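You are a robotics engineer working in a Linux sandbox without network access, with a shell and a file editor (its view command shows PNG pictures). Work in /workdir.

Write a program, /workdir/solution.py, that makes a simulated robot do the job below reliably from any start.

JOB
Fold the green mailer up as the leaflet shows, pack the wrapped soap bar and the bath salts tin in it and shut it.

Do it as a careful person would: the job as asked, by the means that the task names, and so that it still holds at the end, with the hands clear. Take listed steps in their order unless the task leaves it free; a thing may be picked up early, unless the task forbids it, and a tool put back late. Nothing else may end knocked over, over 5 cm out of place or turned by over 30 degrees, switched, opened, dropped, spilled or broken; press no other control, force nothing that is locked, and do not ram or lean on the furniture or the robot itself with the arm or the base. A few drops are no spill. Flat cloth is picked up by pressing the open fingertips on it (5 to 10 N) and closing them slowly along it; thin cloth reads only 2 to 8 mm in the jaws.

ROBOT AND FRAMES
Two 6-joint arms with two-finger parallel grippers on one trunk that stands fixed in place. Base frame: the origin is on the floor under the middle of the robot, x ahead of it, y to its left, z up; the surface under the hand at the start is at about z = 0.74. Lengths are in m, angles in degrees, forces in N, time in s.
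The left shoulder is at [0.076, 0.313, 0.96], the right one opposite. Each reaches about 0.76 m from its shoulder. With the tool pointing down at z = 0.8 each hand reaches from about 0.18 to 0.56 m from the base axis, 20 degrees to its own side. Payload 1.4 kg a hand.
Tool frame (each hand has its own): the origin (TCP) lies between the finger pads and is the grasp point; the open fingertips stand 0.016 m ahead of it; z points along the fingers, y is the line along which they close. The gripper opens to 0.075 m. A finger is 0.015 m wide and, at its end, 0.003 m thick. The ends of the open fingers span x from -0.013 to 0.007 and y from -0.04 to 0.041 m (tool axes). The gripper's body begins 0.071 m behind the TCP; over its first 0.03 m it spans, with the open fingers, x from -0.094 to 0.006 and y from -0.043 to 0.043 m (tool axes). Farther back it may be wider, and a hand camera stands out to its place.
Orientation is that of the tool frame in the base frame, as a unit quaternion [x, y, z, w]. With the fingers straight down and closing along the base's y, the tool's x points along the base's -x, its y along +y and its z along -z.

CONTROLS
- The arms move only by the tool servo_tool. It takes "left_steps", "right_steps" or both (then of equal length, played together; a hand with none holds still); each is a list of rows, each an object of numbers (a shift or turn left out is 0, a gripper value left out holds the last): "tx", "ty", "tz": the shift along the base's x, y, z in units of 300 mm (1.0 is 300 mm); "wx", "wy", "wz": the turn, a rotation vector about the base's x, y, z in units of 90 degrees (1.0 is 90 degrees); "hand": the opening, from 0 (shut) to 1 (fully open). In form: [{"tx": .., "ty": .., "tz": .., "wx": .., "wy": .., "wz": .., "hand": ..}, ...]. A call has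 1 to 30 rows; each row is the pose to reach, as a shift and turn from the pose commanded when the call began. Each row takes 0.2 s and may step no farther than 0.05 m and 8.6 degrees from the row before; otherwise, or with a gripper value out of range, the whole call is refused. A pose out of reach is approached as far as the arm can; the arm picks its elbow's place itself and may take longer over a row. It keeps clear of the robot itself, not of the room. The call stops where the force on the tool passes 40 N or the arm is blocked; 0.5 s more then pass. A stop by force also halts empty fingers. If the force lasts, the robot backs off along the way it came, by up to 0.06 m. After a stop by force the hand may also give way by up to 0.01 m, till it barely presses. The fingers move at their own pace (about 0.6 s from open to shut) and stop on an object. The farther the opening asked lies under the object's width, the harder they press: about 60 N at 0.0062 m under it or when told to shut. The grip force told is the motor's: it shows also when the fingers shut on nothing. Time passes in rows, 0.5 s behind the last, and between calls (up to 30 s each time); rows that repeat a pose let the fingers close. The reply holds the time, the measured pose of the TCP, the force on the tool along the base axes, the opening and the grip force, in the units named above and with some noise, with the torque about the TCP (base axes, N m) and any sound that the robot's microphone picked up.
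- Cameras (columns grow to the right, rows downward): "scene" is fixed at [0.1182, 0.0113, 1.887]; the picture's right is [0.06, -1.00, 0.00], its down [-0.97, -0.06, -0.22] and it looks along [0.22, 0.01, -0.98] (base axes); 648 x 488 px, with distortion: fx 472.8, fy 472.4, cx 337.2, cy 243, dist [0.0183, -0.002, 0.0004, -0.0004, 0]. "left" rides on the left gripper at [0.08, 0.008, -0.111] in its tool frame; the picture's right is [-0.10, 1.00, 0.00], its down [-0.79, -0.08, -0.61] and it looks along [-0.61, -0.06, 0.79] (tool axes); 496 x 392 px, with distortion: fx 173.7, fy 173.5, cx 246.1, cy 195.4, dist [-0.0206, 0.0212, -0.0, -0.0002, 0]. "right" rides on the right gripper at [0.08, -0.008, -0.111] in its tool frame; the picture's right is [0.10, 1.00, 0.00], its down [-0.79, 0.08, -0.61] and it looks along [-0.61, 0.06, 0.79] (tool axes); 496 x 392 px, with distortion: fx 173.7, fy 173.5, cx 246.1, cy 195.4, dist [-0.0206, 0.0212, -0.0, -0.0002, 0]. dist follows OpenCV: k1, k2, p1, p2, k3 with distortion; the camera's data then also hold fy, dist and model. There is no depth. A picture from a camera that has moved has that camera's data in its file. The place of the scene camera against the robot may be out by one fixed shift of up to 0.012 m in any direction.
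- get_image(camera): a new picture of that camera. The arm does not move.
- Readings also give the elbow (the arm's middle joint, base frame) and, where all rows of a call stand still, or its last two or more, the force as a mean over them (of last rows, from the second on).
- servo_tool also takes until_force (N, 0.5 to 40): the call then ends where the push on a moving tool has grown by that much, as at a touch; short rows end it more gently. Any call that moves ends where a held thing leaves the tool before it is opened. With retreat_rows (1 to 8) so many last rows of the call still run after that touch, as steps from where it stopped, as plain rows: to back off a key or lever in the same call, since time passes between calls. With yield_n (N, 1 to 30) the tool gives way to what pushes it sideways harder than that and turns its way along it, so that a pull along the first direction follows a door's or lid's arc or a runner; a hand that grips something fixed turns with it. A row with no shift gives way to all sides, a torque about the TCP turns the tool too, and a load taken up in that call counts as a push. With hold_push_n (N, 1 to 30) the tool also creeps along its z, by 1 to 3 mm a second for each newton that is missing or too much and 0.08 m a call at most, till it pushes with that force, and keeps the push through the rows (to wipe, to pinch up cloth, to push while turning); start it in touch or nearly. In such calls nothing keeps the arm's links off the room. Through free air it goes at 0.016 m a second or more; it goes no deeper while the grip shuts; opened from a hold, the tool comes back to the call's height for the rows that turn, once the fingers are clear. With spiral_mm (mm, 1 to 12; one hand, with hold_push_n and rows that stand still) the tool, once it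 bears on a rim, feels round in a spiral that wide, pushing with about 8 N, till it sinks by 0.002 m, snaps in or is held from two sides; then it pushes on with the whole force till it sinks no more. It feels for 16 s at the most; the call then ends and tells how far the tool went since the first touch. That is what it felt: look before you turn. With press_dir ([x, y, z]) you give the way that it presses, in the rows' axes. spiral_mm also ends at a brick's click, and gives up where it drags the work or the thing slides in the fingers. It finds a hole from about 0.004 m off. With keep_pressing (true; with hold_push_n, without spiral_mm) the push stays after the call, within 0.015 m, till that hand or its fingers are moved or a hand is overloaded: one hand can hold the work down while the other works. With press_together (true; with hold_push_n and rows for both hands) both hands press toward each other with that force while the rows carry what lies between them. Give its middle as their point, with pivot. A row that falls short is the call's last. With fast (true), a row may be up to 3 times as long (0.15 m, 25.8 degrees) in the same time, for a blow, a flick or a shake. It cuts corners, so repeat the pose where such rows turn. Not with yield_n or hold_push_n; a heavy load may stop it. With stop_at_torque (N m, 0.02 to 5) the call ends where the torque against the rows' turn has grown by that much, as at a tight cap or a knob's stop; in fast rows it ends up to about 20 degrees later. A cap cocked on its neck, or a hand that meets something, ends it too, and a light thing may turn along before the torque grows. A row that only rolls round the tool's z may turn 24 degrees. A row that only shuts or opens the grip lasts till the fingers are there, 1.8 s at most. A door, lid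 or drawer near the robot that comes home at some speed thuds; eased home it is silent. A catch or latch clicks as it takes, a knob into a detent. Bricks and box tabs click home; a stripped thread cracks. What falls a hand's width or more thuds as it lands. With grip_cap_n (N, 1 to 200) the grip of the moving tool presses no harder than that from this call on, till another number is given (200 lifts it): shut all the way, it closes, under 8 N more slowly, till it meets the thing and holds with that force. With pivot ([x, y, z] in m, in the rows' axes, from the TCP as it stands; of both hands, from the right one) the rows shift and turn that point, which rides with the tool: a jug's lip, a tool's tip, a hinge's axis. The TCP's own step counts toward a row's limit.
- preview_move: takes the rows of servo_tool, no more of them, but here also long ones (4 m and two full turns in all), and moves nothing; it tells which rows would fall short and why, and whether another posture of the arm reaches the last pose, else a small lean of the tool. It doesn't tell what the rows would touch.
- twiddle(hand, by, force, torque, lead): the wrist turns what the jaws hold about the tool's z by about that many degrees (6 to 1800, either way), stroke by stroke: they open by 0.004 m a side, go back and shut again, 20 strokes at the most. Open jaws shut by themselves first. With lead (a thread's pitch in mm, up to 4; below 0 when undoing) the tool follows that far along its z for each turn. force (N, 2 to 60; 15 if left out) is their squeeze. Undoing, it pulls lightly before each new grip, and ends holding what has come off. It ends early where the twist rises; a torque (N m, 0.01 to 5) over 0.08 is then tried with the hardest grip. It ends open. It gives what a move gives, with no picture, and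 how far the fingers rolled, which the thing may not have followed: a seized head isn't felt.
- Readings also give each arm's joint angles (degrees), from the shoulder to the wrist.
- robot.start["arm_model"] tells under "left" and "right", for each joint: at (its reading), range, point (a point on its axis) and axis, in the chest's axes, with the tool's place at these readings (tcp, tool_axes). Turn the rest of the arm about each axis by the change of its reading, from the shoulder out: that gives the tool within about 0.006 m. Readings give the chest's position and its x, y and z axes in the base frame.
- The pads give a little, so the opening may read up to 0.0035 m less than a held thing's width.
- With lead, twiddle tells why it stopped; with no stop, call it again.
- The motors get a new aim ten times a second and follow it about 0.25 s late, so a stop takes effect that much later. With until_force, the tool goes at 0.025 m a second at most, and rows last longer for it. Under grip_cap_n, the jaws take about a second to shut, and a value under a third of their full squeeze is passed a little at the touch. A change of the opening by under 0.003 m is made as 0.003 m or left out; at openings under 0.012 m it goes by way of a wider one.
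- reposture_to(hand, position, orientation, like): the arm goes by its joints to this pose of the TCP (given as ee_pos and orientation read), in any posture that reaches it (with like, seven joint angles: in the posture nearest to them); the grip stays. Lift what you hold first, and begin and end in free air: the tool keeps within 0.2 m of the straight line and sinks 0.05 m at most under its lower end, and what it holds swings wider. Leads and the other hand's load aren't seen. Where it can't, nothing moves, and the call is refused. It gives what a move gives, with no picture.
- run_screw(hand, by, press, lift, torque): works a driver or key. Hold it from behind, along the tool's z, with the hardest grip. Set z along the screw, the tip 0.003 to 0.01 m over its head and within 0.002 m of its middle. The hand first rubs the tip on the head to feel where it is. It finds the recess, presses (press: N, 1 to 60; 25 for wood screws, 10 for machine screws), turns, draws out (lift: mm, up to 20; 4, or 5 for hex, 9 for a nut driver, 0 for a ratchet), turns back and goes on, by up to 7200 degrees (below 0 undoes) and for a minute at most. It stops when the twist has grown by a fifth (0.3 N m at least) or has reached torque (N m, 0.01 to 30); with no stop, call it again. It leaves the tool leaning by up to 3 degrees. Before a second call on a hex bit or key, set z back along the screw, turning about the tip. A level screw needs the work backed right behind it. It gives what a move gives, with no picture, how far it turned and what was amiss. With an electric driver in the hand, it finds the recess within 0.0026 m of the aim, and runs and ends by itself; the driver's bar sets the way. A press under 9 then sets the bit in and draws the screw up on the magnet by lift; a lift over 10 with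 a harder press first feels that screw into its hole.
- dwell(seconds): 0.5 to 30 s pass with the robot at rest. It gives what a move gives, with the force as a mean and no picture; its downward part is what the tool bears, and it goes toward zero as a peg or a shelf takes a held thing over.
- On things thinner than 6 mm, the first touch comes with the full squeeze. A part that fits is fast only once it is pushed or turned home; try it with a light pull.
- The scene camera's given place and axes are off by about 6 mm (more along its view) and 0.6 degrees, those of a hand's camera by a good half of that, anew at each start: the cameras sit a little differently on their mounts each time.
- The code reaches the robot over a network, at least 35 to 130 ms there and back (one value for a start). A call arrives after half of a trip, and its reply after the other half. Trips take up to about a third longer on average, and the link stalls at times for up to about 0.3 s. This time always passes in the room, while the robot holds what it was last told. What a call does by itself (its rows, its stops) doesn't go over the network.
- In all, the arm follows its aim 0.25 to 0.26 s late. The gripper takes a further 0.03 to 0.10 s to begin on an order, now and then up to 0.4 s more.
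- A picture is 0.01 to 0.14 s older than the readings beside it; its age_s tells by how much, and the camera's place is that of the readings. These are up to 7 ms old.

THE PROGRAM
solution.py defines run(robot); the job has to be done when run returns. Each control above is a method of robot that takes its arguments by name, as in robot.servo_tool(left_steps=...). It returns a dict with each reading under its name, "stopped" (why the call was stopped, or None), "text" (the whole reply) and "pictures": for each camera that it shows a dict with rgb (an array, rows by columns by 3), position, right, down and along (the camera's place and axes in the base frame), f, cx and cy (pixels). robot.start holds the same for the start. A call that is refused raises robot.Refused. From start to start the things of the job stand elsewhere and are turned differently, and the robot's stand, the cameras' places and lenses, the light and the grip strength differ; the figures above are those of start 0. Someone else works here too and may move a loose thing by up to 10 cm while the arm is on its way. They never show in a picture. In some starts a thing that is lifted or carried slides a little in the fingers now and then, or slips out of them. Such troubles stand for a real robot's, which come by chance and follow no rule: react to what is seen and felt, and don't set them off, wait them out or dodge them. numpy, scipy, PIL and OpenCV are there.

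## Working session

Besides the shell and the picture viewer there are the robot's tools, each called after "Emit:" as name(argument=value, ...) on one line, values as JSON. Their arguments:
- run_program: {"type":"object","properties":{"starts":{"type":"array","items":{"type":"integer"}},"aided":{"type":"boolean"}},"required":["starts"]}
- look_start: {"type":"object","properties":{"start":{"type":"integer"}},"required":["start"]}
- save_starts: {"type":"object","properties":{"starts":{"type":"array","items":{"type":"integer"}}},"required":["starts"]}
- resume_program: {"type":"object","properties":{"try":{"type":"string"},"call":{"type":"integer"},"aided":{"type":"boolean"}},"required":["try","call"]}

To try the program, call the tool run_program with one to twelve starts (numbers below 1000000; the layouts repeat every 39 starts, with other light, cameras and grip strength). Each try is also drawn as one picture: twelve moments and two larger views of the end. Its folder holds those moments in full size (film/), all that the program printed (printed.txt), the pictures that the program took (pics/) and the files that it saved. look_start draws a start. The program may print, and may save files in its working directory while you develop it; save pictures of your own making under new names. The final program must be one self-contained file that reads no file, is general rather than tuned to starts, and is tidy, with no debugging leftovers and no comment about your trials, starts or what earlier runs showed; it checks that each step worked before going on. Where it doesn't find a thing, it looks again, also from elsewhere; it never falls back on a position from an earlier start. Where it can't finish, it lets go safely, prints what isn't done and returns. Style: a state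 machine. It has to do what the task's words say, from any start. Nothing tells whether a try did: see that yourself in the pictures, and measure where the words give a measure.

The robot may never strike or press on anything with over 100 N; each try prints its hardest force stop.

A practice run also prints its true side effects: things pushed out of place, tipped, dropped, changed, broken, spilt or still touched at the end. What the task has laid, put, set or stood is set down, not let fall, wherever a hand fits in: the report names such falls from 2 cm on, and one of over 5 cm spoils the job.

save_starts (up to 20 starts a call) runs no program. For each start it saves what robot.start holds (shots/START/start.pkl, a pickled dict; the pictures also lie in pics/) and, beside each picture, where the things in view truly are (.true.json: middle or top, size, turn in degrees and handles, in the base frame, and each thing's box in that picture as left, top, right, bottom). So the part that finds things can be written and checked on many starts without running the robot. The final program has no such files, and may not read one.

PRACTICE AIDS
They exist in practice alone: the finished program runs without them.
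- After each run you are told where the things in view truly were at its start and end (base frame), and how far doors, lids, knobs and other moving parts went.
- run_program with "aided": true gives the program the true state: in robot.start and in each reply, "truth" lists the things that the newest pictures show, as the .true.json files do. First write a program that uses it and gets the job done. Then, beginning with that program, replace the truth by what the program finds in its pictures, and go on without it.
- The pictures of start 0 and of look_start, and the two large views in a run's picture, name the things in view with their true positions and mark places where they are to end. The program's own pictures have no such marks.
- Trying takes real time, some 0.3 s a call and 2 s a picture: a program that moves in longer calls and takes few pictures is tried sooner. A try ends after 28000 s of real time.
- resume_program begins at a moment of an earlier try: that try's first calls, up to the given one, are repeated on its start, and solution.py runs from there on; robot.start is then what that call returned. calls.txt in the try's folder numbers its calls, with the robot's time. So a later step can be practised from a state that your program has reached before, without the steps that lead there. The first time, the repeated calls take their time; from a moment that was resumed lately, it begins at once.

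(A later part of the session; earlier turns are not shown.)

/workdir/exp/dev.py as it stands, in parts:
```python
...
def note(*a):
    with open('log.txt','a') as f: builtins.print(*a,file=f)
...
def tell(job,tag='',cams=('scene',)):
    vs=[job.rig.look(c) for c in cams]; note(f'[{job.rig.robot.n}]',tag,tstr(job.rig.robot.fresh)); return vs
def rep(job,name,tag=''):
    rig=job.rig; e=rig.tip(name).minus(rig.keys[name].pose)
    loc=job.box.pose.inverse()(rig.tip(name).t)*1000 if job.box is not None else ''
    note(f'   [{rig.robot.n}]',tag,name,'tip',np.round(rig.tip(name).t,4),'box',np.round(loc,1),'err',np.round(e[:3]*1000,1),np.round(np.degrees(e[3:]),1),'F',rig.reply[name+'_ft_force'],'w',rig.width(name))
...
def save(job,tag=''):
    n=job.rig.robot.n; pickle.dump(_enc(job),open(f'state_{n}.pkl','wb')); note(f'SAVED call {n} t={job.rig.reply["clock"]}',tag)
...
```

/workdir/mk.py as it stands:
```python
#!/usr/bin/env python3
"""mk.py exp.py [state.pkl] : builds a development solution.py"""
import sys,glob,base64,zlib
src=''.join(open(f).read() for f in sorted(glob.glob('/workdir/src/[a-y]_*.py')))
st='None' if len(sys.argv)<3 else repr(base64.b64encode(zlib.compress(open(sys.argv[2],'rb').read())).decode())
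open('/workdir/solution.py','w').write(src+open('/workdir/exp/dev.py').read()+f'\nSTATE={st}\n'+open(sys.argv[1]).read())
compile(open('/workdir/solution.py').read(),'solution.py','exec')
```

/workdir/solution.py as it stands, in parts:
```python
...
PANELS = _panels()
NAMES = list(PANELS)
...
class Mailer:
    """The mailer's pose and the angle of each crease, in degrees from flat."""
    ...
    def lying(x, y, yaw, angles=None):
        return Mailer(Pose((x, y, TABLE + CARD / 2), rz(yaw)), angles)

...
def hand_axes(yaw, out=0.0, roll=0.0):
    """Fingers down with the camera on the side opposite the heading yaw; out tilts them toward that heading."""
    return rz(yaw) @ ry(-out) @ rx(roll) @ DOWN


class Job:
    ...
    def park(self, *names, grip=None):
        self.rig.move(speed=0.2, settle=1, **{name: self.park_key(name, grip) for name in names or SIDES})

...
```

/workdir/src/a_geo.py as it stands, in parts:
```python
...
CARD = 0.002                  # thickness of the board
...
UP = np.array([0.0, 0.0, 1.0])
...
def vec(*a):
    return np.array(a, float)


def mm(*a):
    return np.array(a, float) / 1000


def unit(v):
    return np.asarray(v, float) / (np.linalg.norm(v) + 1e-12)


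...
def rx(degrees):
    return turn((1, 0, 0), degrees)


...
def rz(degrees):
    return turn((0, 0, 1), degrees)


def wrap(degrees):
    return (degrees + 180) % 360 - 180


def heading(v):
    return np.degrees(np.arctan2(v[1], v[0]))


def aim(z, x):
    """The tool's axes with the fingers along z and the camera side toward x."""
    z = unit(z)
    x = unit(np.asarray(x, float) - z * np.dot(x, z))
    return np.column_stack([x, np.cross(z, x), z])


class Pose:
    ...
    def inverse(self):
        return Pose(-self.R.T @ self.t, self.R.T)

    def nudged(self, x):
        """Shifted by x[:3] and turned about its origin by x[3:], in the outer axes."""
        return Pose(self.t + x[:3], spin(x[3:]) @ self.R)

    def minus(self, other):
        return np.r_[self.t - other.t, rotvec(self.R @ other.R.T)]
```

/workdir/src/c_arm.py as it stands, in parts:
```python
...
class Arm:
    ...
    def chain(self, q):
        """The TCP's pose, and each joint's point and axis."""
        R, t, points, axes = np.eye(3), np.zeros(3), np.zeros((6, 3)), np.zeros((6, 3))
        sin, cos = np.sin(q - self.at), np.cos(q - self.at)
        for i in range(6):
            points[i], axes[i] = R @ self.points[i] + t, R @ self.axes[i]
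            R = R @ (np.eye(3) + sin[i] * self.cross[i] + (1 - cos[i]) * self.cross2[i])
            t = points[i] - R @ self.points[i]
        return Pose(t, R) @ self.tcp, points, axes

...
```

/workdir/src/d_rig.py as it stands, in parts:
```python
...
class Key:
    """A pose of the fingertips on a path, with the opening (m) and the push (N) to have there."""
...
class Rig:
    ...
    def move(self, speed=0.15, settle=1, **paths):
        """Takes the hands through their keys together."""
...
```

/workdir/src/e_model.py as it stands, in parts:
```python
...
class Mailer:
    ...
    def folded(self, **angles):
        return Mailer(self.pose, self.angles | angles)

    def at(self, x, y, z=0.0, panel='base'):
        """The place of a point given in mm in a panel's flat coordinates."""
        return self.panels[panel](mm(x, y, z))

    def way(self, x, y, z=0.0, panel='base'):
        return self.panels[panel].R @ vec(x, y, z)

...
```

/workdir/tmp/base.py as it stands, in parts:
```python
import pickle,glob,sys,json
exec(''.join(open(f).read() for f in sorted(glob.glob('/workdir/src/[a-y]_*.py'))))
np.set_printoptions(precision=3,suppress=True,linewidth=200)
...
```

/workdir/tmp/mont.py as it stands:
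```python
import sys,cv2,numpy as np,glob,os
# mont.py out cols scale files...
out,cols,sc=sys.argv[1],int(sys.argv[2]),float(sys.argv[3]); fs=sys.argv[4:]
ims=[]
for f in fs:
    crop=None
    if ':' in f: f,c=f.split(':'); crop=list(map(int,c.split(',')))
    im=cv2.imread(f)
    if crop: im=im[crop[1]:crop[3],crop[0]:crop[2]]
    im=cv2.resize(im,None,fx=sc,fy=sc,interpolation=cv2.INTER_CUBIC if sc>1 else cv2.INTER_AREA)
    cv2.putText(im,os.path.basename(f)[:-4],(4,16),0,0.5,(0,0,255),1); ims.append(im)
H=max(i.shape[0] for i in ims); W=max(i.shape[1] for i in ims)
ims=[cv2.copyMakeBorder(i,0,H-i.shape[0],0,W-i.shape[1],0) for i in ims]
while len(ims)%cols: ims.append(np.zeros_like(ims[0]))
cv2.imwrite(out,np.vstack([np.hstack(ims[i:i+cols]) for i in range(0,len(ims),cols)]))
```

Emit:
resume_program(try="008_start8", call=36, aided=true)

```text
start 8: the program ran to its end; ended at 97 s after 38 calls; force stops 0; side effects: pillow box is still touched; pillow box left inner is still touched; picture: runs/013_start8/film.png
truly, at the start (base frame, m): green mailer middle [0.437, -0.01, 0.741], turned -93.0 degrees; wrapped soap bar middle [0.572, 0.149, 0.749], turned -123.0 degrees; green mailer inside top [0.441, -0.011, 0.742], turned -93.0 degrees; bath salts tin middle [0.582, -0.338, 0.749], turned 94.0 degrees; green mailer left inner wall middle [0.447, 0.178, 0.741], turned to 0.0 degrees (shut 90.0, open 0.0); green mailer left wall top middle [0.445, 0.145, 0.741], turned to 0.0 degrees (shut 90.0, open 0.0); green mailer right inner wall middle [0.428, -0.198, 0.741], turned to 0.0 degrees (shut 90.0, open 0.0); green mailer left front ear middle [0.358, 0.107, 0.741], turned to -0.0 degrees (shut 90.0, open 0.0); green mailer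 left outer wall middle [0.443, 0.111, 0.741], turned to -0.0 degrees (shut 90.0, open 0.0); green mailer right wall top middle [0.43, -0.165, 0.741], turned to 0.0 degrees (shut 90.0, open 0.0)
truly, at the end (base frame, m): green mailer middle [0.438, -0.011, 0.741], turned -93.0 degrees; wrapped soap bar middle [0.572, 0.149, 0.749], turned -123.0 degrees; green mailer inside top [0.442, -0.011, 0.742], turned -93.0 degrees; bath salts tin middle [0.582, -0.338, 0.749], turned 94.0 degrees; green mailer left wall top middle [0.445, 0.124, 0.788], turned to 10.5 degrees (shut 90.0, open 0.0); green mailer left outer wall middle [0.444, 0.101, 0.763], turned to 46.1 degrees (shut 90.0, open 0.0); green mailer left inner wall middle [0.445, 0.134, 0.819], turned to 16.7 degrees (shut 90.0, open 0.0); green mailer right outer wall middle [0.431, -0.133, 0.741], turned to 0.0 degrees (shut 90.0, open 0.0); green mailer right wall top middle [0.429, -0.166, 0.741], turned to -0.0 degrees (shut 90.0, open 0.0); green mailer right front ear middle [0.346, -0.119, 0.741], turned to 0.0 degrees (shut 90.0, open 0.0); green mailer right back ear middle [0.517, -0.129, 0.741], turned to 0.0 degrees (shut 90.0, open 0.0); green mailer left front ear middle [0.358, 0.106, 0.741], turned to 0.0 degrees (shut 90.0, open 0.0); green mailer left back ear middle [0.529, 0.097, 0.741], turned to 0.0 degrees (shut 90.0, open 0.0); green mailer front wall middle [0.351, -0.006, 0.741], turned to 0.0 degrees (shut 90.0, open 0.0); green mailer back wall middle [0.525, -0.016, 0.741], turned to 0.0 degrees (shut 90.0, open 0.0); green mailer right inner wall middle [0.428, -0.199, 0.741], turned to -0.0 degrees (shut 90.0, open 0.0)
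truly, parts that move: green mailer left inner wall turns from 90 (shut) to 0 (open) degrees: 0 at the start, 0 to 20.6 on the way, 16.7 at the end; green mailer left wall top turns from 90 (shut) to 0 (open) degrees: 0 at the start, -0.2 to 14.5 on the way, 10.5 at the end; green mailer right inner wall turns from 90 (shut) to 0 (open) degrees: 0 at the start, 0 to 0 on the way, -0 at the end; green mailer left front ear turns from 90 (shut) to 0 (open) degrees: -0 at the start, -0 to -0 on the way, 0 at the end; green mailer left outer wall turns from 90 (shut) to 0 (open) degrees: -0 at the start, -0 to 97.5 on the way, 46.1 at the end; green mailer right wall top turns from 90 (shut) to 0 (open) degrees: 0 at the start, 0 to 0 on the way, -0 at the end; green mailer right front ear turns from 90 (shut) to 0 (open) degrees: -0 at the start, -0 to -0 on the way, 0 at the end; green mailer right outer wall turns from 90 (shut) to 0 (open) degrees: -0 at the start, -0 to -0 on the way, 0 at the end
```

```bash
cd /workdir && ./lg 160
```

```text
== /workdir/runs/013_start8
   [38]  right tip [ 0.4242 -0.0821  0.7358] box [64.  -4.4 -5.2] err [-4.7 -3.7 -6.2] [-1.1  0.7  0.2] F [-1.8, -0.2, 20.9] w 0.0
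[43] up 20 M [0.437, -0.01, 0.741] yaw -93.0 tilt 0 topL=8 innerL=8
[45] released M [0.437, -0.01, 0.741] yaw -93.0 tilt 0 
[50] up 40 M [0.437, -0.011, 0.741] yaw -93.0 tilt 0 topL=14 innerL=21
[52] released M [0.437, -0.011, 0.741] yaw -93.0 tilt 0 innerL=5
[56] under M [0.438, -0.011, 0.741] yaw -93.0 tilt 0 outerL=22 topL=14 innerL=19
SAVED call 56 t=76.7 
[59] at 45 M [0.438, -0.011, 0.741] yaw -93.0 tilt 0 outerL=54 topL=14 innerL=21
[62] back to 10 M [0.438, -0.011, 0.741] yaw -93.0 tilt 0 outerL=30 topL=12 innerL=18
[65] at 70 M [0.438, -0.011, 0.741] yaw -93.0 tilt 0 outerL=78 topL=10 innerL=16
[68] back to 10 M [0.438, -0.011, 0.741] yaw -93.0 tilt 0 outerL=32 topL=10 innerL=16
[71] at 90 M [0.438, -0.011, 0.741] yaw -93.0 tilt 0 outerL=98 topL=9 innerL=14
[74] back to 30 M [0.438, -0.011, 0.741] yaw -93.0 tilt 0 outerL=46 topL=10 innerL=17
Traceback (most recent call last):
  File "solution.py", line 737, in run
    try: main(job)
         ~~~~^^^^^
  File "solution.py", line 764, in main
    rig.move(speed=0.08,left=[arc(a) for a in range(a0,top+1,5)]); tell(job,f'at {top}',('left','scene'))
    ~~~~~~~~^^^^^^^^^^^^^^^^^^^^^^^^^^^^^^^^^^^^^^^^^^^^^^^^^^^^^
  File "solution.py", line 345, in move
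    orders = {name: self.orders(name, r + r[-1:] * settle) for name, r in rows.items()}
                    ~~~~~~~~~~~^^^^^^^^^^^^^^^^^^^^^^^^^^^
  File "solution.py", line 333, in orders
    raise Trouble(f'the {name} hand cannot reach {np.round(pose.t, 3)}')
<run_path>.Trouble: the left hand cannot reach [0.439 0.068 0.785]

SAVED call 74 t=96.8 end
```

```bash
cd /workdir && cat > exp/e11.py <<'E'
S=lambda a:np.sin(np.radians(a)); C=lambda a:np.cos(np.radians(a))
def main(job):
    rig=job.rig; b=job.box
    def key(r,dz,th,push=(0,0,0)):
        return Key(b.at(-r,0,dz),b.pose.R@aim((S(th),0,-C(th)),(0,-1,0)),0,push=b.way(*push))
    def arc(a,r=44): return key(90.8+r*C(a)+4*S(a),r*S(a)-4*C(a)+(4 if a<20 else 0),min(60,max(140-a,30)))
    for top,wait in ((60,0),(90,0),(90,50),(110,0),(130,0),(150,0),(165,0)):
        rig.move(speed=0.1,left=[arc(a) for a in range(10,top+1,5)],settle=1+wait); tell(job,f'at {top}',('left','scene'))
        rig.move(speed=0.1,left=[arc(a) for a in range(top,9,-5)]+[key(200,5,60),key(240,5,60)]); tell(job,f'released',('left','scene'))
        rig.robot.dwell(seconds=5); tell(job,f'later',('left','scene'))
        rig.move(speed=0.1,left=[key(135,6,60)])
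E
./mk.py exp/e11.py runs/013_start8/state_56.pkl
```

```text
(no output)
```

Emit:
resume_program(try="013_start8", call=56, aided=true)

```text
start 8: the program ran to its end; ended at 226 s after 76 calls; force stops 0; side effects: pillow box is still touched; picture: runs/014_start8/film.png
truly, at the start (base frame, m): green mailer middle [0.437, -0.01, 0.741], turned -93.0 degrees; wrapped soap bar middle [0.572, 0.149, 0.749], turned -123.0 degrees; green mailer inside top [0.441, -0.011, 0.742], turned -93.0 degrees; bath salts tin middle [0.582, -0.338, 0.749], turned 94.0 degrees; green mailer left inner wall middle [0.447, 0.178, 0.741], turned to 0.0 degrees (shut 90.0, open 0.0); green mailer left wall top middle [0.445, 0.145, 0.741], turned to 0.0 degrees (shut 90.0, open 0.0); green mailer right inner wall middle [0.428, -0.198, 0.741], turned to 0.0 degrees (shut 90.0, open 0.0); green mailer left front ear middle [0.358, 0.107, 0.741], turned to -0.0 degrees (shut 90.0, open 0.0); green mailer left outer wall middle [0.443, 0.111, 0.741], turned to -0.0 degrees (shut 90.0, open 0.0); green mailer right wall top middle [0.43, -0.165, 0.741], turned to 0.0 degrees (shut 90.0, open 0.0)
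truly, at the end (base frame, m): green mailer middle [0.438, -0.011, 0.741], turned -93.0 degrees; wrapped soap bar middle [0.572, 0.149, 0.749], turned -123.0 degrees; green mailer inside top [0.442, -0.011, 0.742], turned -93.0 degrees; bath salts tin middle [0.582, -0.338, 0.749], turned 94.0 degrees; green mailer right outer wall middle [0.431, -0.133, 0.741], turned to 0.0 degrees (shut 90.0, open 0.0); green mailer left outer wall middle [0.443, 0.083, 0.772], turned to 83.6 degrees (shut 90.0, open 0.0); green mailer left wall top middle [0.443, 0.087, 0.805], turned to 1.1 degrees (shut 90.0, open 0.0); green mailer right wall top middle [0.429, -0.166, 0.741], turned to -0.0 degrees (shut 90.0, open 0.0); green mailer left front ear middle [0.358, 0.106, 0.741], turned to 0.0 degrees (shut 90.0, open 0.0); green mailer right front ear middle [0.346, -0.12, 0.741], turned to 0.0 degrees (shut 90.0, open 0.0); green mailer left inner wall middle [0.443, 0.086, 0.838], turned to 6.9 degrees (shut 90.0, open 0.0); green mailer right back ear middle [0.517, -0.129, 0.741], turned to 0.0 degrees (shut 90.0, open 0.0); green mailer left back ear middle [0.529, 0.097, 0.741], turned to 0.0 degrees (shut 90.0, open 0.0); green mailer front wall middle [0.351, -0.006, 0.741], turned to 0.0 degrees (shut 90.0, open 0.0); green mailer back wall middle [0.525, -0.016, 0.741], turned to 0.0 degrees (shut 90.0, open 0.0); green mailer right inner wall middle [0.427, -0.199, 0.741], turned to -0.0 degrees (shut 90.0, open 0.0)
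truly, parts that move: green mailer left inner wall turns from 90 (shut) to 0 (open) degrees: 0 at the start, 0 to 20.6 on the way, 6.9 at the end; green mailer left wall top turns from 90 (shut) to 0 (open) degrees: 0 at the start, -0.2 to 14.5 on the way, 1.1 at the end; green mailer right inner wall turns from 90 (shut) to 0 (open) degrees: 0 at the start, 0 to 0 on the way, -0 at the end; green mailer left front ear turns from 90 (shut) to 0 (open) degrees: -0 at the start, -0 to -0 on the way, 0 at the end; green mailer left outer wall turns from 90 (shut) to 0 (open) degrees: -0 at the start, -0 to 153.1 on the way, 83.6 at the end; green mailer right wall top turns from 90 (shut) to 0 (open) degrees: 0 at the start, 0 to 0 on the way, -0 at the end; green mailer right front ear turns from 90 (shut) to 0 (open) degrees: -0 at the start, -0 to -0 on the way, 0 at the end; green mailer right outer wall turns from 90 (shut) to 0 (open) degrees: -0 at the start, -0 to -0 on the way, 0 at the end
```

```bash
cd /workdir && ./lg 160
```

```text
== /workdir/runs/014_start8
[59] at 60 M [0.438, -0.011, 0.741] yaw -93.0 tilt 0 outerL=51 topL=1 innerL=7
[62] released M [0.438, -0.011, 0.741] yaw -93.0 tilt 0 outerL=22 topL=1 innerL=7
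[65] later M [0.438, -0.011, 0.741] yaw -93.0 tilt 0 outerL=22 topL=1 innerL=7
[69] at 90 M [0.438, -0.011, 0.741] yaw -93.0 tilt 0 outerL=84 topL=1 innerL=7
[72] released M [0.438, -0.011, 0.741] yaw -93.0 tilt 0 outerL=40 topL=1 innerL=7
[75] later M [0.438, -0.011, 0.741] yaw -93.0 tilt 0 outerL=40 topL=1 innerL=7
[81] at 90 M [0.438, -0.011, 0.741] yaw -93.0 tilt 0 outerL=84 topL=1 innerL=7
[84] released M [0.438, -0.011, 0.741] yaw -93.0 tilt 0 outerL=45 topL=1 innerL=7
[87] later M [0.438, -0.011, 0.741] yaw -93.0 tilt 0 outerL=45 topL=1 innerL=7
[91] at 110 M [0.438, -0.011, 0.741] yaw -93.0 tilt 0 outerL=104 topL=1 innerL=7
[94] released M [0.438, -0.011, 0.741] yaw -93.0 tilt 0 outerL=51 topL=1 innerL=7
[97] later M [0.438, -0.011, 0.741] yaw -93.0 tilt 0 outerL=51 topL=1 innerL=7
[101] at 130 M [0.438, -0.011, 0.741] yaw -93.0 tilt 0 outerL=119 topL=1 innerL=7
[105] released M [0.438, -0.011, 0.741] yaw -93.0 tilt 0 outerL=60 topL=1 innerL=7
[108] later M [0.438, -0.011, 0.741] yaw -93.0 tilt 0 outerL=60 topL=1 innerL=7
[112] at 150 M [0.438, -0.011, 0.741] yaw -93.0 tilt 0 outerL=139 topL=1 innerL=7
[116] released M [0.438, -0.011, 0.741] yaw -93.0 tilt 0 outerL=72 topL=1 innerL=7
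[119] later M [0.438, -0.011, 0.741] yaw -93.0 tilt 0 outerL=72 topL=1 innerL=7
[124] at 165 M [0.438, -0.011, 0.741] yaw -93.0 tilt 0 outerL=153 topL=1 innerL=7
[128] released M [0.438, -0.011, 0.741] yaw -93.0 tilt 0 outerL=84 topL=1 innerL=7
[131] later M [0.438, -0.011, 0.741] yaw -93.0 tilt 0 outerL=84 topL=1 innerL=7
SAVED call 132 t=226.3 end
```

```bash
cd /workdir && ls tmp | head -60; ls pics | head; ls runs/003_start8/pics | head -30
```

```text
base.py
cal.pkl
cal.py
cal2.py
fr.py
fr2.py
geo.py
leaf.png
left.png
m.png
mont.py
o2.py
ortho.py
right.png
sheet0.png
sheet1.png
sheet2.png
sheet3.png
sheet4.png
t1.py
tips.py
tr.py
000_left.json
000_left.png
000_right.json
000_right.png
000_scene.json
000_scene.png
002_left.json
002_left.png
003_scene.json
003_scene.png
005_left.json
005_left.png
007_left.json
007_left.png
009_left.json
009_left.png
011_left.json
011_left.png
015_right.json
015_right.png
016_left.json
016_left.png
018_right.json
018_right.png
019_left.json
019_left.png
022_right.json
022_right.png
024_right.json
024_right.png
```

View /workdir/tmp/leaf.png

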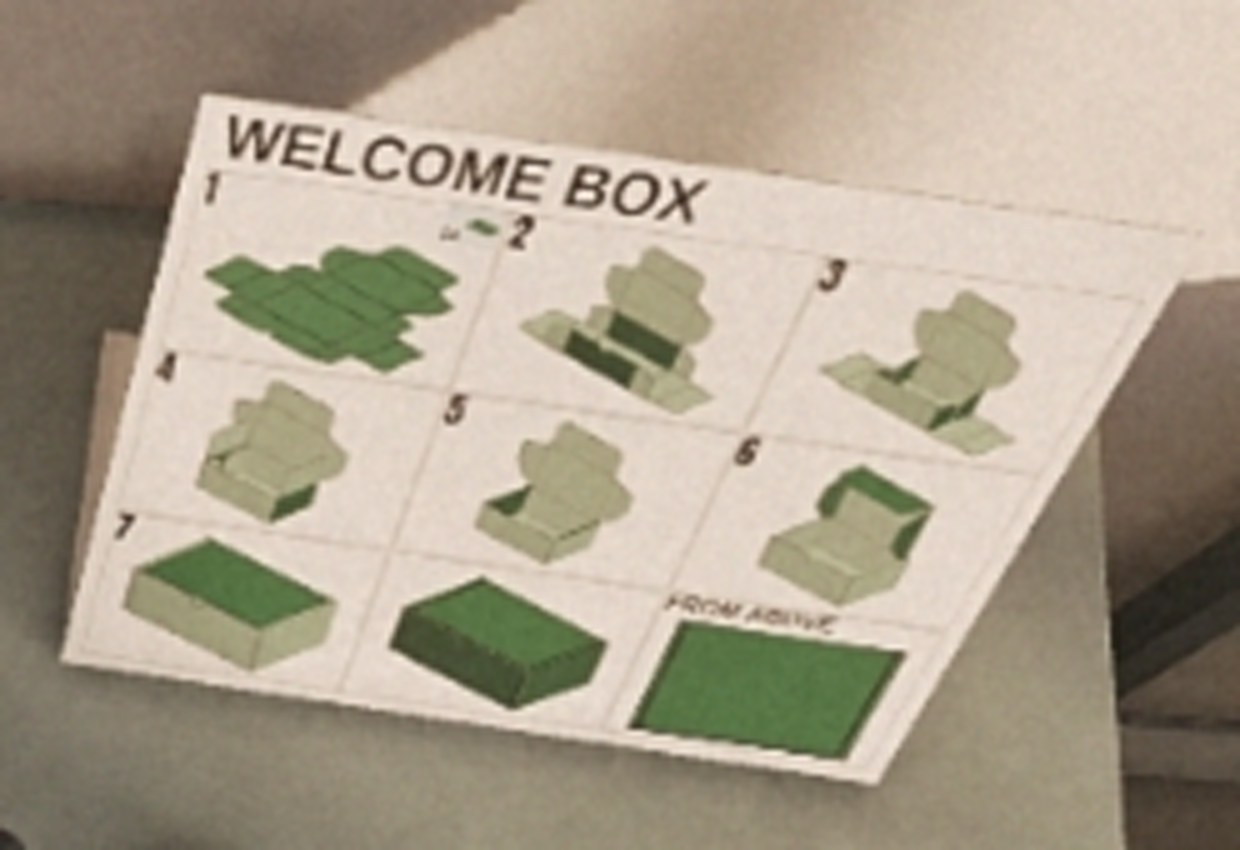

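```bash
cd /workdir && cat > exp/e12.py <<'E'
S=lambda a:np.sin(np.radians(a)); C=lambda a:np.cos(np.radians(a))
def span(p1,p2,toward,camera,extra=0,**kw):
    y=unit(p2-p1); z=unit(toward-y*(y@toward)); x=np.cross(y,z)
    if x@camera<0: x=-x
    return Key((p1+p2)/2,aim(z,x),max(0,np.linalg.norm(p2-p1)+extra),**kw)
def main(job):
    rig=job.rig; b=job.box
    def key(al,be,s1,d,extra=0):
        m=b.folded(outerL=al,topL=be/2,innerL=be/2)
        p1=m.at(-90.8-s1,0,-1,'outerL'); p2=m.at(-157.6-d,0,-1,'innerL')
        y=unit(p2-p1); n=np.cross(b.way(0,1,0),y)
        return span(p1,p2,n*C(25)+b.way(0,1,0)*S(25),b.way(0,-1,0),extra)
    def k1(r,dz,th): return Key(b.at(-r,0,dz),b.pose.R@aim((S(th),0,-C(th)),(0,-1,0)),0)
    rig.move(speed=0.1,left=[k1(90.8+44*C(a)+4*S(a),44*S(a)-4*C(a)+(4 if a<20 else 0),55) for a in range(10,61,10)]); tell(job,'60',('left','scene'))
    for al,be,s1,d in ((75,60,45,30),(88,70,45,38),(90,90,45,40),(90,120,38,40),(90,150,28,42),(90,170,20,44),(90,180,18,44)):
        rig.move(speed=0.04,left=key(al,be,s1,d),settle=2); tell(job,f'{al} {be}',('left','right','scene')); rep(job,'left')
    k=rig.keys['left']
    rig.move(left=Key(k.pose.t,k.pose.R,0.003),settle=4); tell(job,'pinch',('left','right','scene')); rep(job,'left')
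    rig.move(left=Key(k.pose.t,k.pose.R,0.03),settle=4); tell(job,'open',('left','right','scene'))
    rig.move(left=Key(k.pose.t+0.08*UP,k.pose.R,0.03),settle=1); tell(job,'up',('left','right','scene'))
    note(rig.reply['text'])
E
./mk.py exp/e12.py runs/013_start8/state_56.pkl
```

```text
(no output)
```

Emit:
resume_program(try="013_start8", call=56, aided=true)

```text
start 8: the program ran to its end; ended at 99 s after 43 calls; force stops 0; side effects: pillow box is still touched; pillow box left inner is still touched; picture: runs/015_start8/film.png
truly, at the start (base frame, m): green mailer middle [0.437, -0.01, 0.741], turned -93.0 degrees; wrapped soap bar middle [0.572, 0.149, 0.749], turned -123.0 degrees; green mailer inside top [0.441, -0.011, 0.742], turned -93.0 degrees; bath salts tin middle [0.582, -0.338, 0.749], turned 94.0 degrees; green mailer left inner wall middle [0.447, 0.178, 0.741], turned to 0.0 degrees (shut 90.0, open 0.0); green mailer left wall top middle [0.445, 0.145, 0.741], turned to 0.0 degrees (shut 90.0, open 0.0); green mailer right inner wall middle [0.428, -0.198, 0.741], turned to 0.0 degrees (shut 90.0, open 0.0); green mailer left front ear middle [0.358, 0.107, 0.741], turned to -0.0 degrees (shut 90.0, open 0.0); green mailer left outer wall middle [0.443, 0.111, 0.741], turned to -0.0 degrees (shut 90.0, open 0.0); green mailer right wall top middle [0.43, -0.165, 0.741], turned to 0.0 degrees (shut 90.0, open 0.0)
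truly, at the end (base frame, m): green mailer middle [0.438, -0.011, 0.741], turned -93.0 degrees; wrapped soap bar middle [0.572, 0.149, 0.749], turned -123.0 degrees; green mailer inside top [0.442, -0.011, 0.742], turned -93.0 degrees; bath salts tin middle [0.582, -0.338, 0.749], turned 94.0 degrees; green mailer left inner wall middle [0.441, 0.061, 0.836], turned to 6.1 degrees (shut 90.0, open 0.0); green mailer left wall top middle [0.442, 0.07, 0.805], turned to 0.5 degrees (shut 90.0, open 0.0); green mailer right outer wall middle [0.431, -0.133, 0.741], turned to 0.0 degrees (shut 90.0, open 0.0); green mailer left outer wall middle [0.442, 0.075, 0.772], turned to 98.9 degrees (shut 90.0, open 0.0); green mailer right wall top middle [0.429, -0.166, 0.741], turned to -0.0 degrees (shut 90.0, open 0.0); green mailer right front ear middle [0.346, -0.12, 0.741], turned to 0.0 degrees (shut 90.0, open 0.0); green mailer right back ear middle [0.517, -0.129, 0.741], turned to 0.0 degrees (shut 90.0, open 0.0); green mailer front wall middle [0.351, -0.007, 0.741], turned to 0.0 degrees (shut 90.0, open 0.0); green mailer back wall middle [0.525, -0.016, 0.741], turned to 0.0 degrees (shut 90.0, open 0.0); green mailer right inner wall middle [0.428, -0.199, 0.741], turned to -0.0 degrees (shut 90.0, open 0.0); green mailer left front ear middle [0.358, 0.106, 0.741], turned to 0.0 degrees (shut 90.0, open 0.0); green mailer left back ear middle [0.529, 0.097, 0.741], turned to 0.0 degrees (shut 90.0, open 0.0)
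truly, parts that move: green mailer left inner wall turns from 90 (shut) to 0 (open) degrees: 0 at the start, 0 to 19.3 on the way, 6.1 at the end; green mailer left wall top turns from 90 (shut) to 0 (open) degrees: 0 at the start, 0 to 13.6 on the way, 0.5 at the end; green mailer right inner wall turns from 90 (shut) to 0 (open) degrees: 0 at the start, 0 to 0 on the way, -0 at the end; green mailer left front ear turns from 90 (shut) to 0 (open) degrees: -0 at the start, -0 to -0 on the way, 0 at the end; green mailer left outer wall turns from 90 (shut) to 0 (open) degrees: -0 at the start, -0 to 135.1 on the way, 98.9 at the end; green mailer right wall top turns from 90 (shut) to 0 (open) degrees: 0 at the start, 0 to 0 on the way, -0 at the end; green mailer right outer wall turns from 90 (shut) to 0 (open) degrees: 0 at the start, 0 to 0 on the way, 0 at the end; green mailer right front ear turns from 90 (shut) to 0 (open) degrees: 0 at the start, 0 to 0 on the way, 0 at the end
```

```bash
cd /workdir && ./lg 200
```

```text
== /workdir/runs/015_start8
[59] 60 M [0.438, -0.011, 0.741] yaw -93.0 tilt 0 outerL=50 topL=1 innerL=7
[63] 75 60 M [0.438, -0.011, 0.741] yaw -93.0 tilt 0 outerL=92 topL=2 innerL=7
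   [63]  left tip [0.4391 0.0778 0.8038] box [-96.6  -0.5  62.8] err [-0.3  2.3 -2. ] [0.1 0.3 0.1] F [1.3, 1.2, 1.1] w 0.0473
[67] 88 70 M [0.438, -0.011, 0.741] yaw -93.0 tilt 0 outerL=112 topL=3 innerL=8
   [67]  left tip [0.4394 0.0547 0.8049] box [-73.6   1.3  63.9] err [ 1.3 -0.9  0.9] [-0.5  0.   0.1] F [0.6, 0.1, -1.7] w 0.0522
[71] 90 90 M [0.438, -0.011, 0.741] yaw -93.0 tilt 0 outerL=123 topL=3 innerL=8
   [71]  left tip [0.4399 0.0493 0.7974] box [-68.2   2.2  56.4] err [ 2.1 -1.6  0.7] [-0.6 -0.3  0.3] F [-2.9, 2.5, 0.7] w 0.0493
[75] 90 120 M [0.438, -0.011, 0.741] yaw -93.0 tilt 0 outerL=132 topL=2 innerL=7
   [75]  left tip [0.4411 0.0511 0.7859] box [-70.    3.4  44.9] err [ 3.2 -1.9  3.3] [-0.7 -0.5  0.4] F [-4.5, 3.1, 1.6] w 0.0412
[79] 90 150 M [0.438, -0.011, 0.741] yaw -93.0 tilt 0 outerL=135 topL=1 innerL=7
   [79]  left tip [0.4418 0.0586 0.7717] box [-77.6   3.5  30.7] err [ 3.5 -0.7  3. ] [-0.3 -0.6  0.2] F [-3.7, 2.4, 2.0] w 0.0273
[83] 90 170 M [0.438, -0.011, 0.741] yaw -93.0 tilt 0 outerL=127 topL=1 innerL=7
   [83]  left tip [0.4416 0.0645 0.7642] box [-83.4   2.9  23.2] err [ 2.8 -1.4  3.6] [-0.3 -0.5  0.1] F [-0.2, -1.2, 3.5] w 0.0142
[87] 90 180 M [0.438, -0.011, 0.741] yaw -93.0 tilt 0 outerL=109 topL=1 innerL=6
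   [87]  left tip [0.4371 0.0726 0.7556] box [-91.2  -2.1  14.6] err [-1.9  3.  -3.4] [1.1 0.4 0.2] F [3.5, -2.7, -2.3] w 0.0064
[91] pinch M [0.438, -0.011, 0.741] yaw -93.0 tilt 0 outerL=108 topL=1 innerL=7
   [91]  left tip [0.4378 0.0718 0.7558] box [-90.5  -1.4  14.8] err [-1.2  2.2 -3.2] [0.4 0.3 0. ] F [4.8, -2.2, -2.3] w 0.0038
[95] open M [0.438, -0.011, 0.741] yaw -93.0 tilt 0 outerL=127 topL=1 innerL=6
[99] up M [0.438, -0.011, 0.741] yaw -93.0 tilt 0 outerL=99 topL=0 innerL=6
clock: 98.6
left_ee_pos: [0.4386, 0.0772, 0.8573]
left_orientation: [0.029, 0.975, -0.012, 0.219]
left_ft_force: [0.0, 1.0, -2.2]
left_torque: [-0.03, -0.06, 0.01]
left_width: 0.0299
left_gripper_force: 0.0
left_joint angles: [32.2, 29.2, 0.0, 96.8, 31.2, 101.3, 26.5]
left_elbow: [0.186, 0.221, 1.19]
right_ee_pos: [0.4313, -0.0771, 0.7555]
right_orientation: [0.043, 0.979, 0.2, 0.009]
right_ft_force: [-0.4, 0.2, 20.8]
right_torque: [0.01, -0.1, 0.02]
right_width: 0.0
right_gripper_force: 44.5
right_joint angles: [20.7, 49.6, 0.0, 90.5, 29.4, 69.3, 27.5]
right_elbow: [0.2669, -0.2221, 1.1308]
left joints allow a turn about the tool's z of: [150.0, -90.0]
chest position: [-0.0001, -0.0001, 0.9599]
chest axes: [[1.0, 0.0, 0.0003], [0.0, 1.0, -0.0001], [-0.0003, 0.0001, 1.0]]
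SAVED call 99 t=98.6 end
```

```bash
cd /workdir && ls runs/015_start8/pics | head -50 | tr '\n' ' '; python3 tmp/mont.py tmp/m.png 3 1.0 $(ls runs/015_start8/pics/*_left.png | sed -n 2,7p) $(ls runs/015_start8/pics/*_right.png | sed -n 2,4p)
```

```text
071_scene.json 071_scene.png 073_left.json 073_left.png 074_scene.json 074_scene.png 076_left.json 076_left.png 077_right.json 077_right.png 078_scene.json 078_scene.png 080_left.json 080_left.png 081_right.json 081_right.png 082_scene.json 082_scene.png 084_left.json 084_left.png 085_right.json 085_right.png 086_scene.json 086_scene.png 088_left.json 088_left.png 089_right.json 089_right.png 090_scene.json 090_scene.png 092_left.json 092_left.png 093_right.json 093_right.png 094_scene.json 094_scene.png 096_left.json 096_left.png 097_right.json 097_right.png 098_scene.json 098_scene.png 100_left.json 100_left.png 101_right.json 101_right.png 102_scene.json 102_scene.png 104_left.json 104_left.png 
```

View /workdir/tmp/m.png

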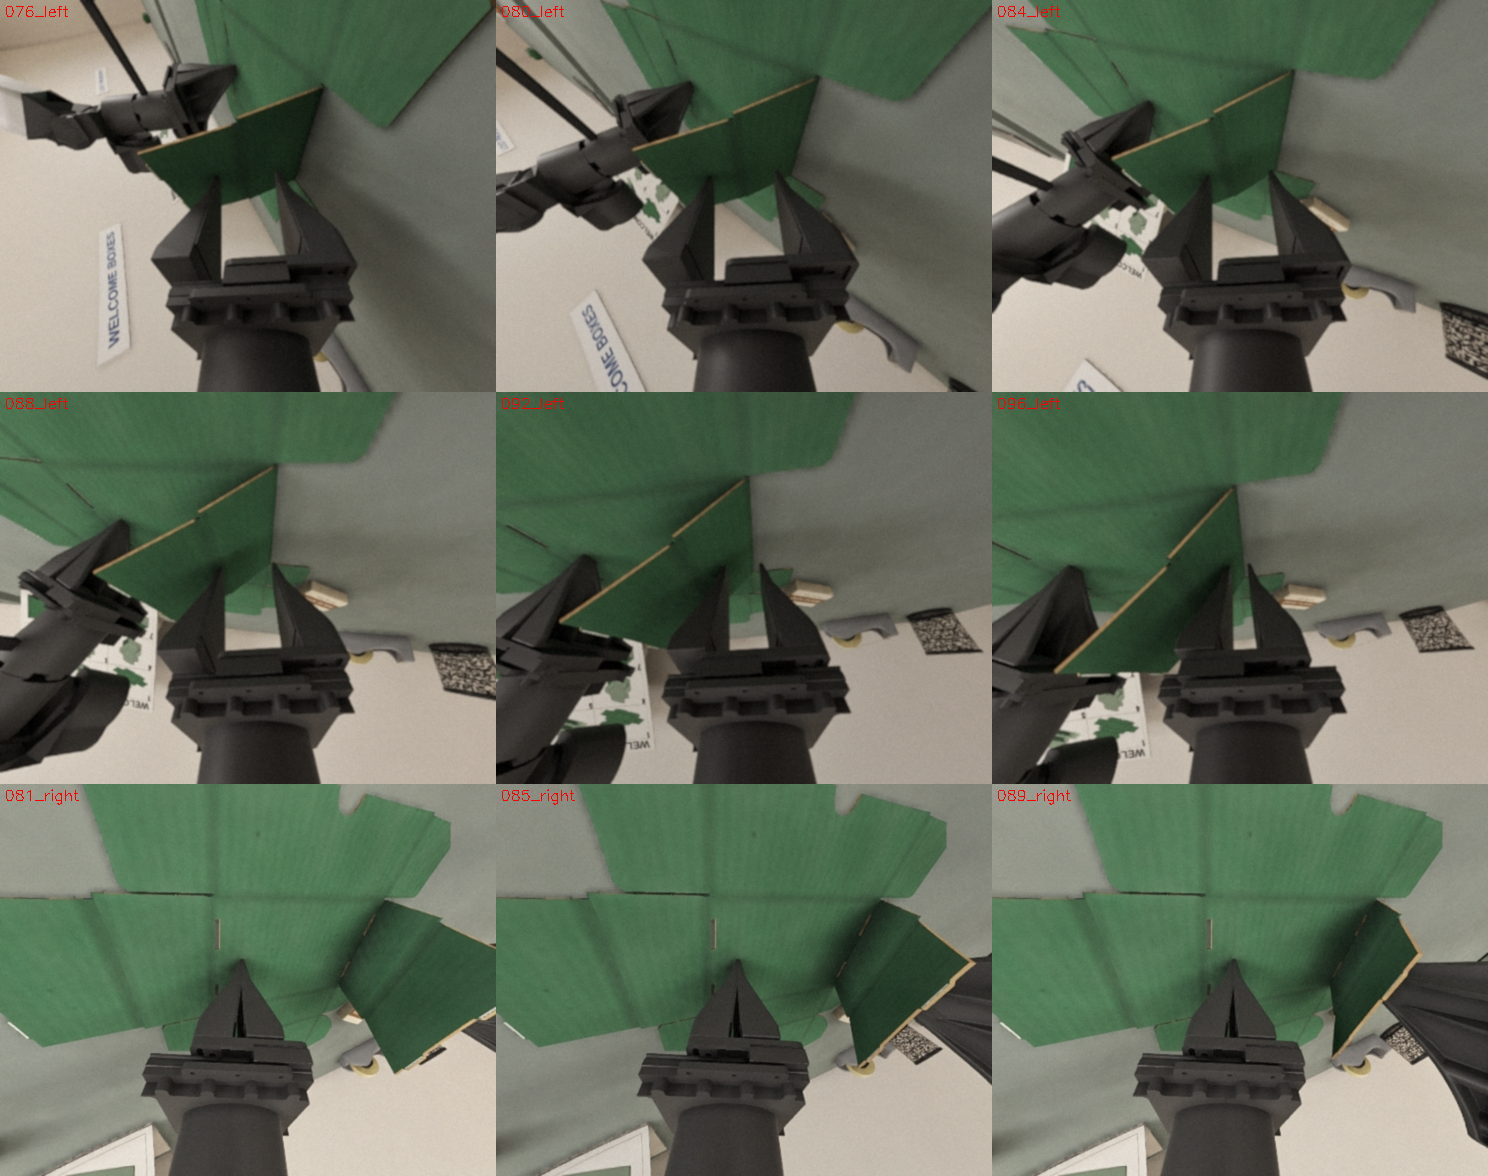

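```bash
cd /workdir && cat >> src/a_geo.py <<'E'
def sin(degrees):
    return np.sin(np.radians(degrees))


def cos(degrees):
    return np.cos(np.radians(degrees))


E
sed -i 's/        sin, cos = np.sin(q - self.at), np.cos(q - self.at)/        sines, cosines = np.sin(q - self.at), np.cos(q - self.at)/; s/np.eye(3) + sin\[i\] \* self.cross\[i\] + (1 - cos\[i\])/np.eye(3) + sines[i] * self.cross[i] + (1 - cosines[i])/' src/c_arm.py && grep -n "sines" src/c_arm.py
cat >> exp/dev.py <<'E'
def true_pose(job):
    T=job.rig.robot.truth; m=T['green mailer']; F=job.rig.robot.fresh
    yaw=m['yaw']
    ax=[(F[k]['pivot'],mm(*p,0)) for k,p in (('outerL',(-90.8,0)),('outerR',(90.8,0))) if k in F]
    if len(ax)==2: yaw=(yaw+yaw+wrap(heading(np.subtract(ax[1][0],ax[0][0]))-yaw))/2
    return Mailer.lying(*m['centre'][:2],yaw).pose
def sync(job,tag='',cams=('scene',)):
    """dev: the box from the truth"""
    vs=tell(job,tag,cams); T=job.rig.robot.truth
    if not hasattr(job,'shift'): job.shift=job.box.pose@true_pose(job).inverse()
    job.box=Mailer(job.shift@true_pose(job),{k:T[k]['now'] for k in NAMES[1:] if k in T}); return vs
E
cat > exp/ops.py <<'E'
HAND={-1:'left',1:'right'}
def axes(b,z,x): return b.pose.R@aim(z,x)
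def span(p1,p2,toward,camera,extra=0,**kw):
    y=unit(p2-p1); z=unit(toward-y*(y@toward)); x=np.cross(y,z)
    if x@camera<0: x=-x
    return Key((p1+p2)/2,aim(z,x),max(0,np.linalg.norm(p2-p1)+extra),**kw)
def drag(job,goal,force=8):
    rig=job.rig; b=job.box
    step=goal@b.pose.inverse(); d=goal.minus(b.pose)
    paths={}
    for s,name in HAND.items():
        R=hand_axes(s*25,15); p=b.pose.t+vec(-0.02,-s*0.085,CARD/2); local=b.pose.inverse()(p)
        pts=[b.pose.nudged(d*k/6)(local) for k in range(7)]
        fr=0.4*force*unit(pts[-1]-pts[0])
        paths[name]=([Key(p+0.04*UP,R,0)],[Key(p,R,speed=0.06),Key(p,R,push=-force*UP)]+[Key(q,R,push=fr-force*UP,speed=0.06) for q in pts[1:]]+[Key(pts[-1],R,push=-force*UP),Key(pts[-1],R),Key(pts[-1]+0.04*UP,R)])
    for i in range(2): rig.move(**{n:p[i] for n,p in paths.items()})
def pin(job,s,x=25,y=5,back=0,force=15):
    b=job.box; R=b.pose.R@rx(back)@aim((-s*sin(38),0,-cos(38)),(s,0,0)); p=b.at(s*x,y,3)
    job.rig.move(**{HAND[s]:[Key(p+0.12*UP,R,0),Key(p+0.02*UP,R),Key(p,R,speed=0.05),Key(p,R,push=-force*UP,wait=1)]})
def unpin(job,s,away=(0,0,0.1)):
    k=job.rig.keys[HAND[s]]
    job.rig.move(**{HAND[s]:[Key(k.pose.t,k.pose.R),Key(k.pose.t+away,k.pose.R)]})
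def tip_up(job,name,panel,edge,camera,angle=50,N=6):
    """friction lift of the panel's edge point (mm, flat coordinates)"""
    rig=job.rig; b=job.box; _,point,axis,_=PANELS[panel]
    out=np.cross(UP,vec(*axis,0))      # flat direction from the crease to the edge
    R=axes(b,out*sin(15)-UP*cos(15),camera); e=vec(*edge,0)
    def key(a,gap,push,down,lift=0,speed=0.02):
        m=b.folded(**{panel:a}); return Key(m.at(*e,panel)+b.way(*out)*gap/1000+lift*UP,R,0,push=-push*m.way(*out,panel)-down*UP,speed=speed)
    rig.move(**{name:[key(0,11,0,0,0.09,None),key(0,11,0,0,0.015,None)]})
    rig.move(**{name:[key(0,11,0,0,speed=0.04),key(0,11,0,3),key(0,2,2,3),key(0,2,N,2)]+[key(a,2,N,0) for a in range(5,angle+1,5)]})
    tell(job,'tip_up '+panel,(name,))
    rig.move(**{name:[key(angle,2,0,0),key(angle,45,0,0,speed=0.08)]})
E
cat > exp/e13.py <<'E'
def main(job):
    rig=job.rig; sync(job)
    drag(job,Mailer.lying(0.35,0,-90).pose); job.park(); sync(job,'dragged'); note(job.box.pose.t,job.box.yaw); save(job)
    b=job.box
    pin(job,1,25,-20,15,18); rep(job,'right')
    tip_up(job,'left','earBL',(-139.5,81),(0,-1,0)); tell(job,'released',('left','scene')); save(job)
    R=b.pose.R@rz(25)@aim((sin(58),0,-cos(58)),(0,-1,0))
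    def arc(a,x=-72): return Key(b.folded(back=a).at(x,98,-4,'back')+(0.005*UP if a<10 else 0),R,0)
    rig.move(left=[Key(b.at(-160,80,25),R,0),Key(b.at(-160,80,3),R,speed=0.05),Key(b.at(-110,98,3),R,speed=0.05),Key(b.at(-72,98,3),R,push=b.way(1,0,0),speed=0.04)]); tell(job,'under',('left','scene')); rep(job,'left')
    a0=10
    for a1 in (45,90,115):
        rig.move(speed=0.05,left=[arc(a) for a in range(a0,a1+1,5)]); a0=a1; tell(job,a1,('left','scene')); rep(job,'left')
    save(job)
    unpin(job,1,(-0.06,-0.12,0.08)); tell(job,'unpinned',('left','scene'))
    for a1 in (145,170):
        rig.move(speed=0.05,left=[arc(a) for a in range(a0,a1+1,5)]); a0=a1; tell(job,a1,('left','scene')); rep(job,'left')
    rig.move(speed=0.08,left=[arc(a) for a in range(170,54,-5)]+[arc(55,-170)]); tell(job,'released',('left','scene'))
E
cat > mk.py <<'E'
#!/usr/bin/env python3
"""mk.py exp.py [state.pkl] : builds a development solution.py"""
import sys,glob,base64,zlib,os
src=''.join(open(f).read() for f in sorted(glob.glob('/workdir/src/[a-y]_*.py')))
st='None' if len(sys.argv)<3 else repr(base64.b64encode(zlib.compress(open(sys.argv[2],'rb').read())).decode())
ops=open('/workdir/exp/ops.py').read() if os.path.exists('/workdir/exp/ops.py') else ''
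open('/workdir/solution.py','w').write(src+open('/workdir/exp/dev.py').read()+f'\nSTATE={st}\n'+ops+open(sys.argv[1]).read())
compile(open('/workdir/solution.py').read(),'solution.py','exec')
E
./mk.py exp/e13.py runs/008_start8/state_36.pkl
```

```text
39:        sines, cosines = np.sin(q - self.at), np.cos(q - self.at)
42:            R = R @ (np.eye(3) + sines[i] * self.cross[i] + (1 - cosines[i]) * self.cross2[i])
```

Emit:
resume_program(try="008_start8", call=36, aided=true)

```text
start 8: the program ran to its end; ended at 103 s after 37 calls; force stops 0; side effects: none; picture: runs/016_start8/film.png
truly, at the start (base frame, m): green mailer middle [0.437, -0.01, 0.741], turned -93.0 degrees; wrapped soap bar middle [0.572, 0.149, 0.749], turned -123.0 degrees; green mailer inside top [0.441, -0.011, 0.742], turned -93.0 degrees; bath salts tin middle [0.582, -0.338, 0.749], turned 94.0 degrees; green mailer left inner wall middle [0.447, 0.178, 0.741], turned to 0.0 degrees (shut 90.0, open 0.0); green mailer left wall top middle [0.445, 0.145, 0.741], turned to 0.0 degrees (shut 90.0, open 0.0); green mailer right inner wall middle [0.428, -0.198, 0.741], turned to 0.0 degrees (shut 90.0, open 0.0); green mailer left front ear middle [0.358, 0.107, 0.741], turned to -0.0 degrees (shut 90.0, open 0.0); green mailer left outer wall middle [0.443, 0.111, 0.741], turned to -0.0 degrees (shut 90.0, open 0.0); green mailer right wall top middle [0.43, -0.165, 0.741], turned to 0.0 degrees (shut 90.0, open 0.0)
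truly, at the end (base frame, m): green mailer middle [0.382, -0.001, 0.741], turned -95.0 degrees; wrapped soap bar middle [0.564, 0.161, 0.749], turned -142.0 degrees; green mailer inside top [0.386, -0.002, 0.742], turned -95.0 degrees; bath salts tin middle [0.582, -0.338, 0.749], turned 94.0 degrees; green mailer left back ear middle [0.475, 0.098, 0.758], turned to 43.9 degrees (shut 90.0, open 0.0); green mailer left inner wall middle [0.397, 0.186, 0.741], turned to 0.0 degrees (shut 90.0, open 0.0); green mailer left wall top middle [0.394, 0.154, 0.741], turned to 0.0 degrees (shut 90.0, open 0.0); green mailer left outer wall middle [0.392, 0.12, 0.741], turned to 0.0 degrees (shut 90.0, open 0.0); green mailer right front ear middle [0.287, -0.107, 0.741], turned to 0.0 degrees (shut 90.0, open 0.0); green mailer right wall top middle [0.369, -0.156, 0.741], turned to 0.0 degrees (shut 90.0, open 0.0); green mailer right inner wall middle [0.366, -0.189, 0.741], turned to 0.0 degrees (shut 90.0, open 0.0); green mailer right outer wall middle [0.372, -0.123, 0.741], turned to 0.0 degrees (shut 90.0, open 0.0); green mailer left lid wing middle [0.564, 0.09, 0.741], turned to 0.5 degrees (shut 90.0, open 0.0); green mailer left front ear middle [0.306, 0.119, 0.741], turned to 0.0 degrees (shut 90.0, open 0.0); green mailer front wall middle [0.295, 0.006, 0.741], turned to 0.0 degrees (shut 90.0, open 0.0); green mailer right back ear middle [0.458, -0.121, 0.741], turned to 0.0 degrees (shut 90.0, open 0.0)
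truly, parts that move: green mailer left inner wall turns from 90 (shut) to 0 (open) degrees: 0 at the start, 0 to 0 on the way, 0 at the end; green mailer left wall top turns from 90 (shut) to 0 (open) degrees: 0 at the start, 0 to 0 on the way, 0 at the end; green mailer right inner wall turns from 90 (shut) to 0 (open) degrees: 0 at the start, 0 to 0 on the way, 0 at the end; green mailer left front ear turns from 90 (shut) to 0 (open) degrees: -0 at the start, -0 to -0 on the way, 0 at the end; green mailer left outer wall turns from 90 (shut) to 0 (open) degrees: -0 at the start, -0 to -0 on the way, 0 at the end; green mailer right wall top turns from 90 (shut) to 0 (open) degrees: 0 at the start, 0 to 0 on the way, 0 at the end; green mailer right front ear turns from 90 (shut) to 0 (open) degrees: -0 at the start, -0 to -0 on the way, 0 at the end; green mailer right outer wall turns from 90 (shut) to 0 (open) degrees: -0 at the start, -0 to -0 on the way, 0 at the end
```

```bash
cd /workdir && ./lg 200
```

```text
== /workdir/runs/016_start8
[37]  M [0.437, -0.01, 0.741] yaw -93.0 tilt 0 
[41] dragged M [0.379, -0.001, 0.741] yaw -94.0 tilt 0 
[ 0.3752 -0.0086  0.741 ] -94.88855311974254
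SAVED call 41 t=57.0 
   [42]  right tip [ 0.3456 -0.0355  0.7407] box [ 29.3 -27.2  -0.3] err [-7.5 -3.7 -3.3] [-0.7  1.3  0.2] F [-3.6, -1.5, 22.7] w 0.0
[45] tip_up earBL M [0.38, -0.001, 0.741] yaw -94.0 tilt 0 earBL=46 wingL=0
[48] released M [0.38, -0.001, 0.741] yaw -94.0 tilt 0 earBL=19 wingL=0
SAVED call 48 t=73.8 
[51] under M [0.381, -0.001, 0.741] yaw -95.0 tilt 0 back=2 earBL=53 wingL=0
   [51]  left tip [0.4846 0.0717 0.7395] box [-89.3 102.2  -1.5] err [ 5.7 16.8 -4.5] [1.2 0.4 2. ] F [-4.2, 8.7, 5.1] w 0.0
[54] 45 M [0.381, -0.001, 0.741] yaw -95.0 tilt 0 back=14 earBL=57 wingL=0
   [54]  left tip [0.478  0.0729 0.748 ] box [-89.9  95.5   7. ] err [  8.5  17.3 -19.8] [3.9 0.4 3.6] F [5.2, 2.2, -7.5] w 0.0
[57] 90 M [0.381, -0.001, 0.741] yaw -95.0 tilt 0 earBL=106 wingL=0
   [57]  left tip [0.4438 0.0617 0.778 ] box [-75.8  62.4  37. ] err [ 2.7  3.6 -5. ] [1.1 0.1 0.9] F [4.2, 0.5, -3.9] w 0.0
[60] 115 M [0.381, -0.001, 0.741] yaw -95.0 tilt 0 earBL=57 wingL=0
   [60]  left tip [0.4239 0.0616 0.7779] box [-74.   42.5  36.9] err [ 0.8  2.  -2.9] [ 0.3 -0.1  0.2] F [2.8, -0.5, -3.8] w 0.0
SAVED call 60 t=87.5 
[63] unpinned M [0.382, -0.001, 0.741] yaw -95.0 tilt 0 earBL=57 wingL=0
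[66] 145 M [0.382, -0.001, 0.741] yaw -95.0 tilt 0 earBL=57 wingL=0
   [66]  left tip [0.407  0.0618 0.7686] box [-72.8  25.7  27.6] err [1.9 0.7 0.3] [-0.1 -0.4  0.1] F [0.7, 1.2, 2.8] w 0.0
[69] 170 M [0.382, -0.001, 0.741] yaw -95.0 tilt 0 earBL=57 wingL=0
   [69]  left tip [0.3978 0.0628 0.7521] box [-73.   16.4  11.1] err [ 1.2  0.9 -0.1] [-0.2 -0.1  0.1] F [1.1, 0.6, 2.3] w 0.0
[73] released M [0.382, -0.001, 0.741] yaw -95.0 tilt 0 earBL=44 wingL=0
SAVED call 73 t=102.4 end
```

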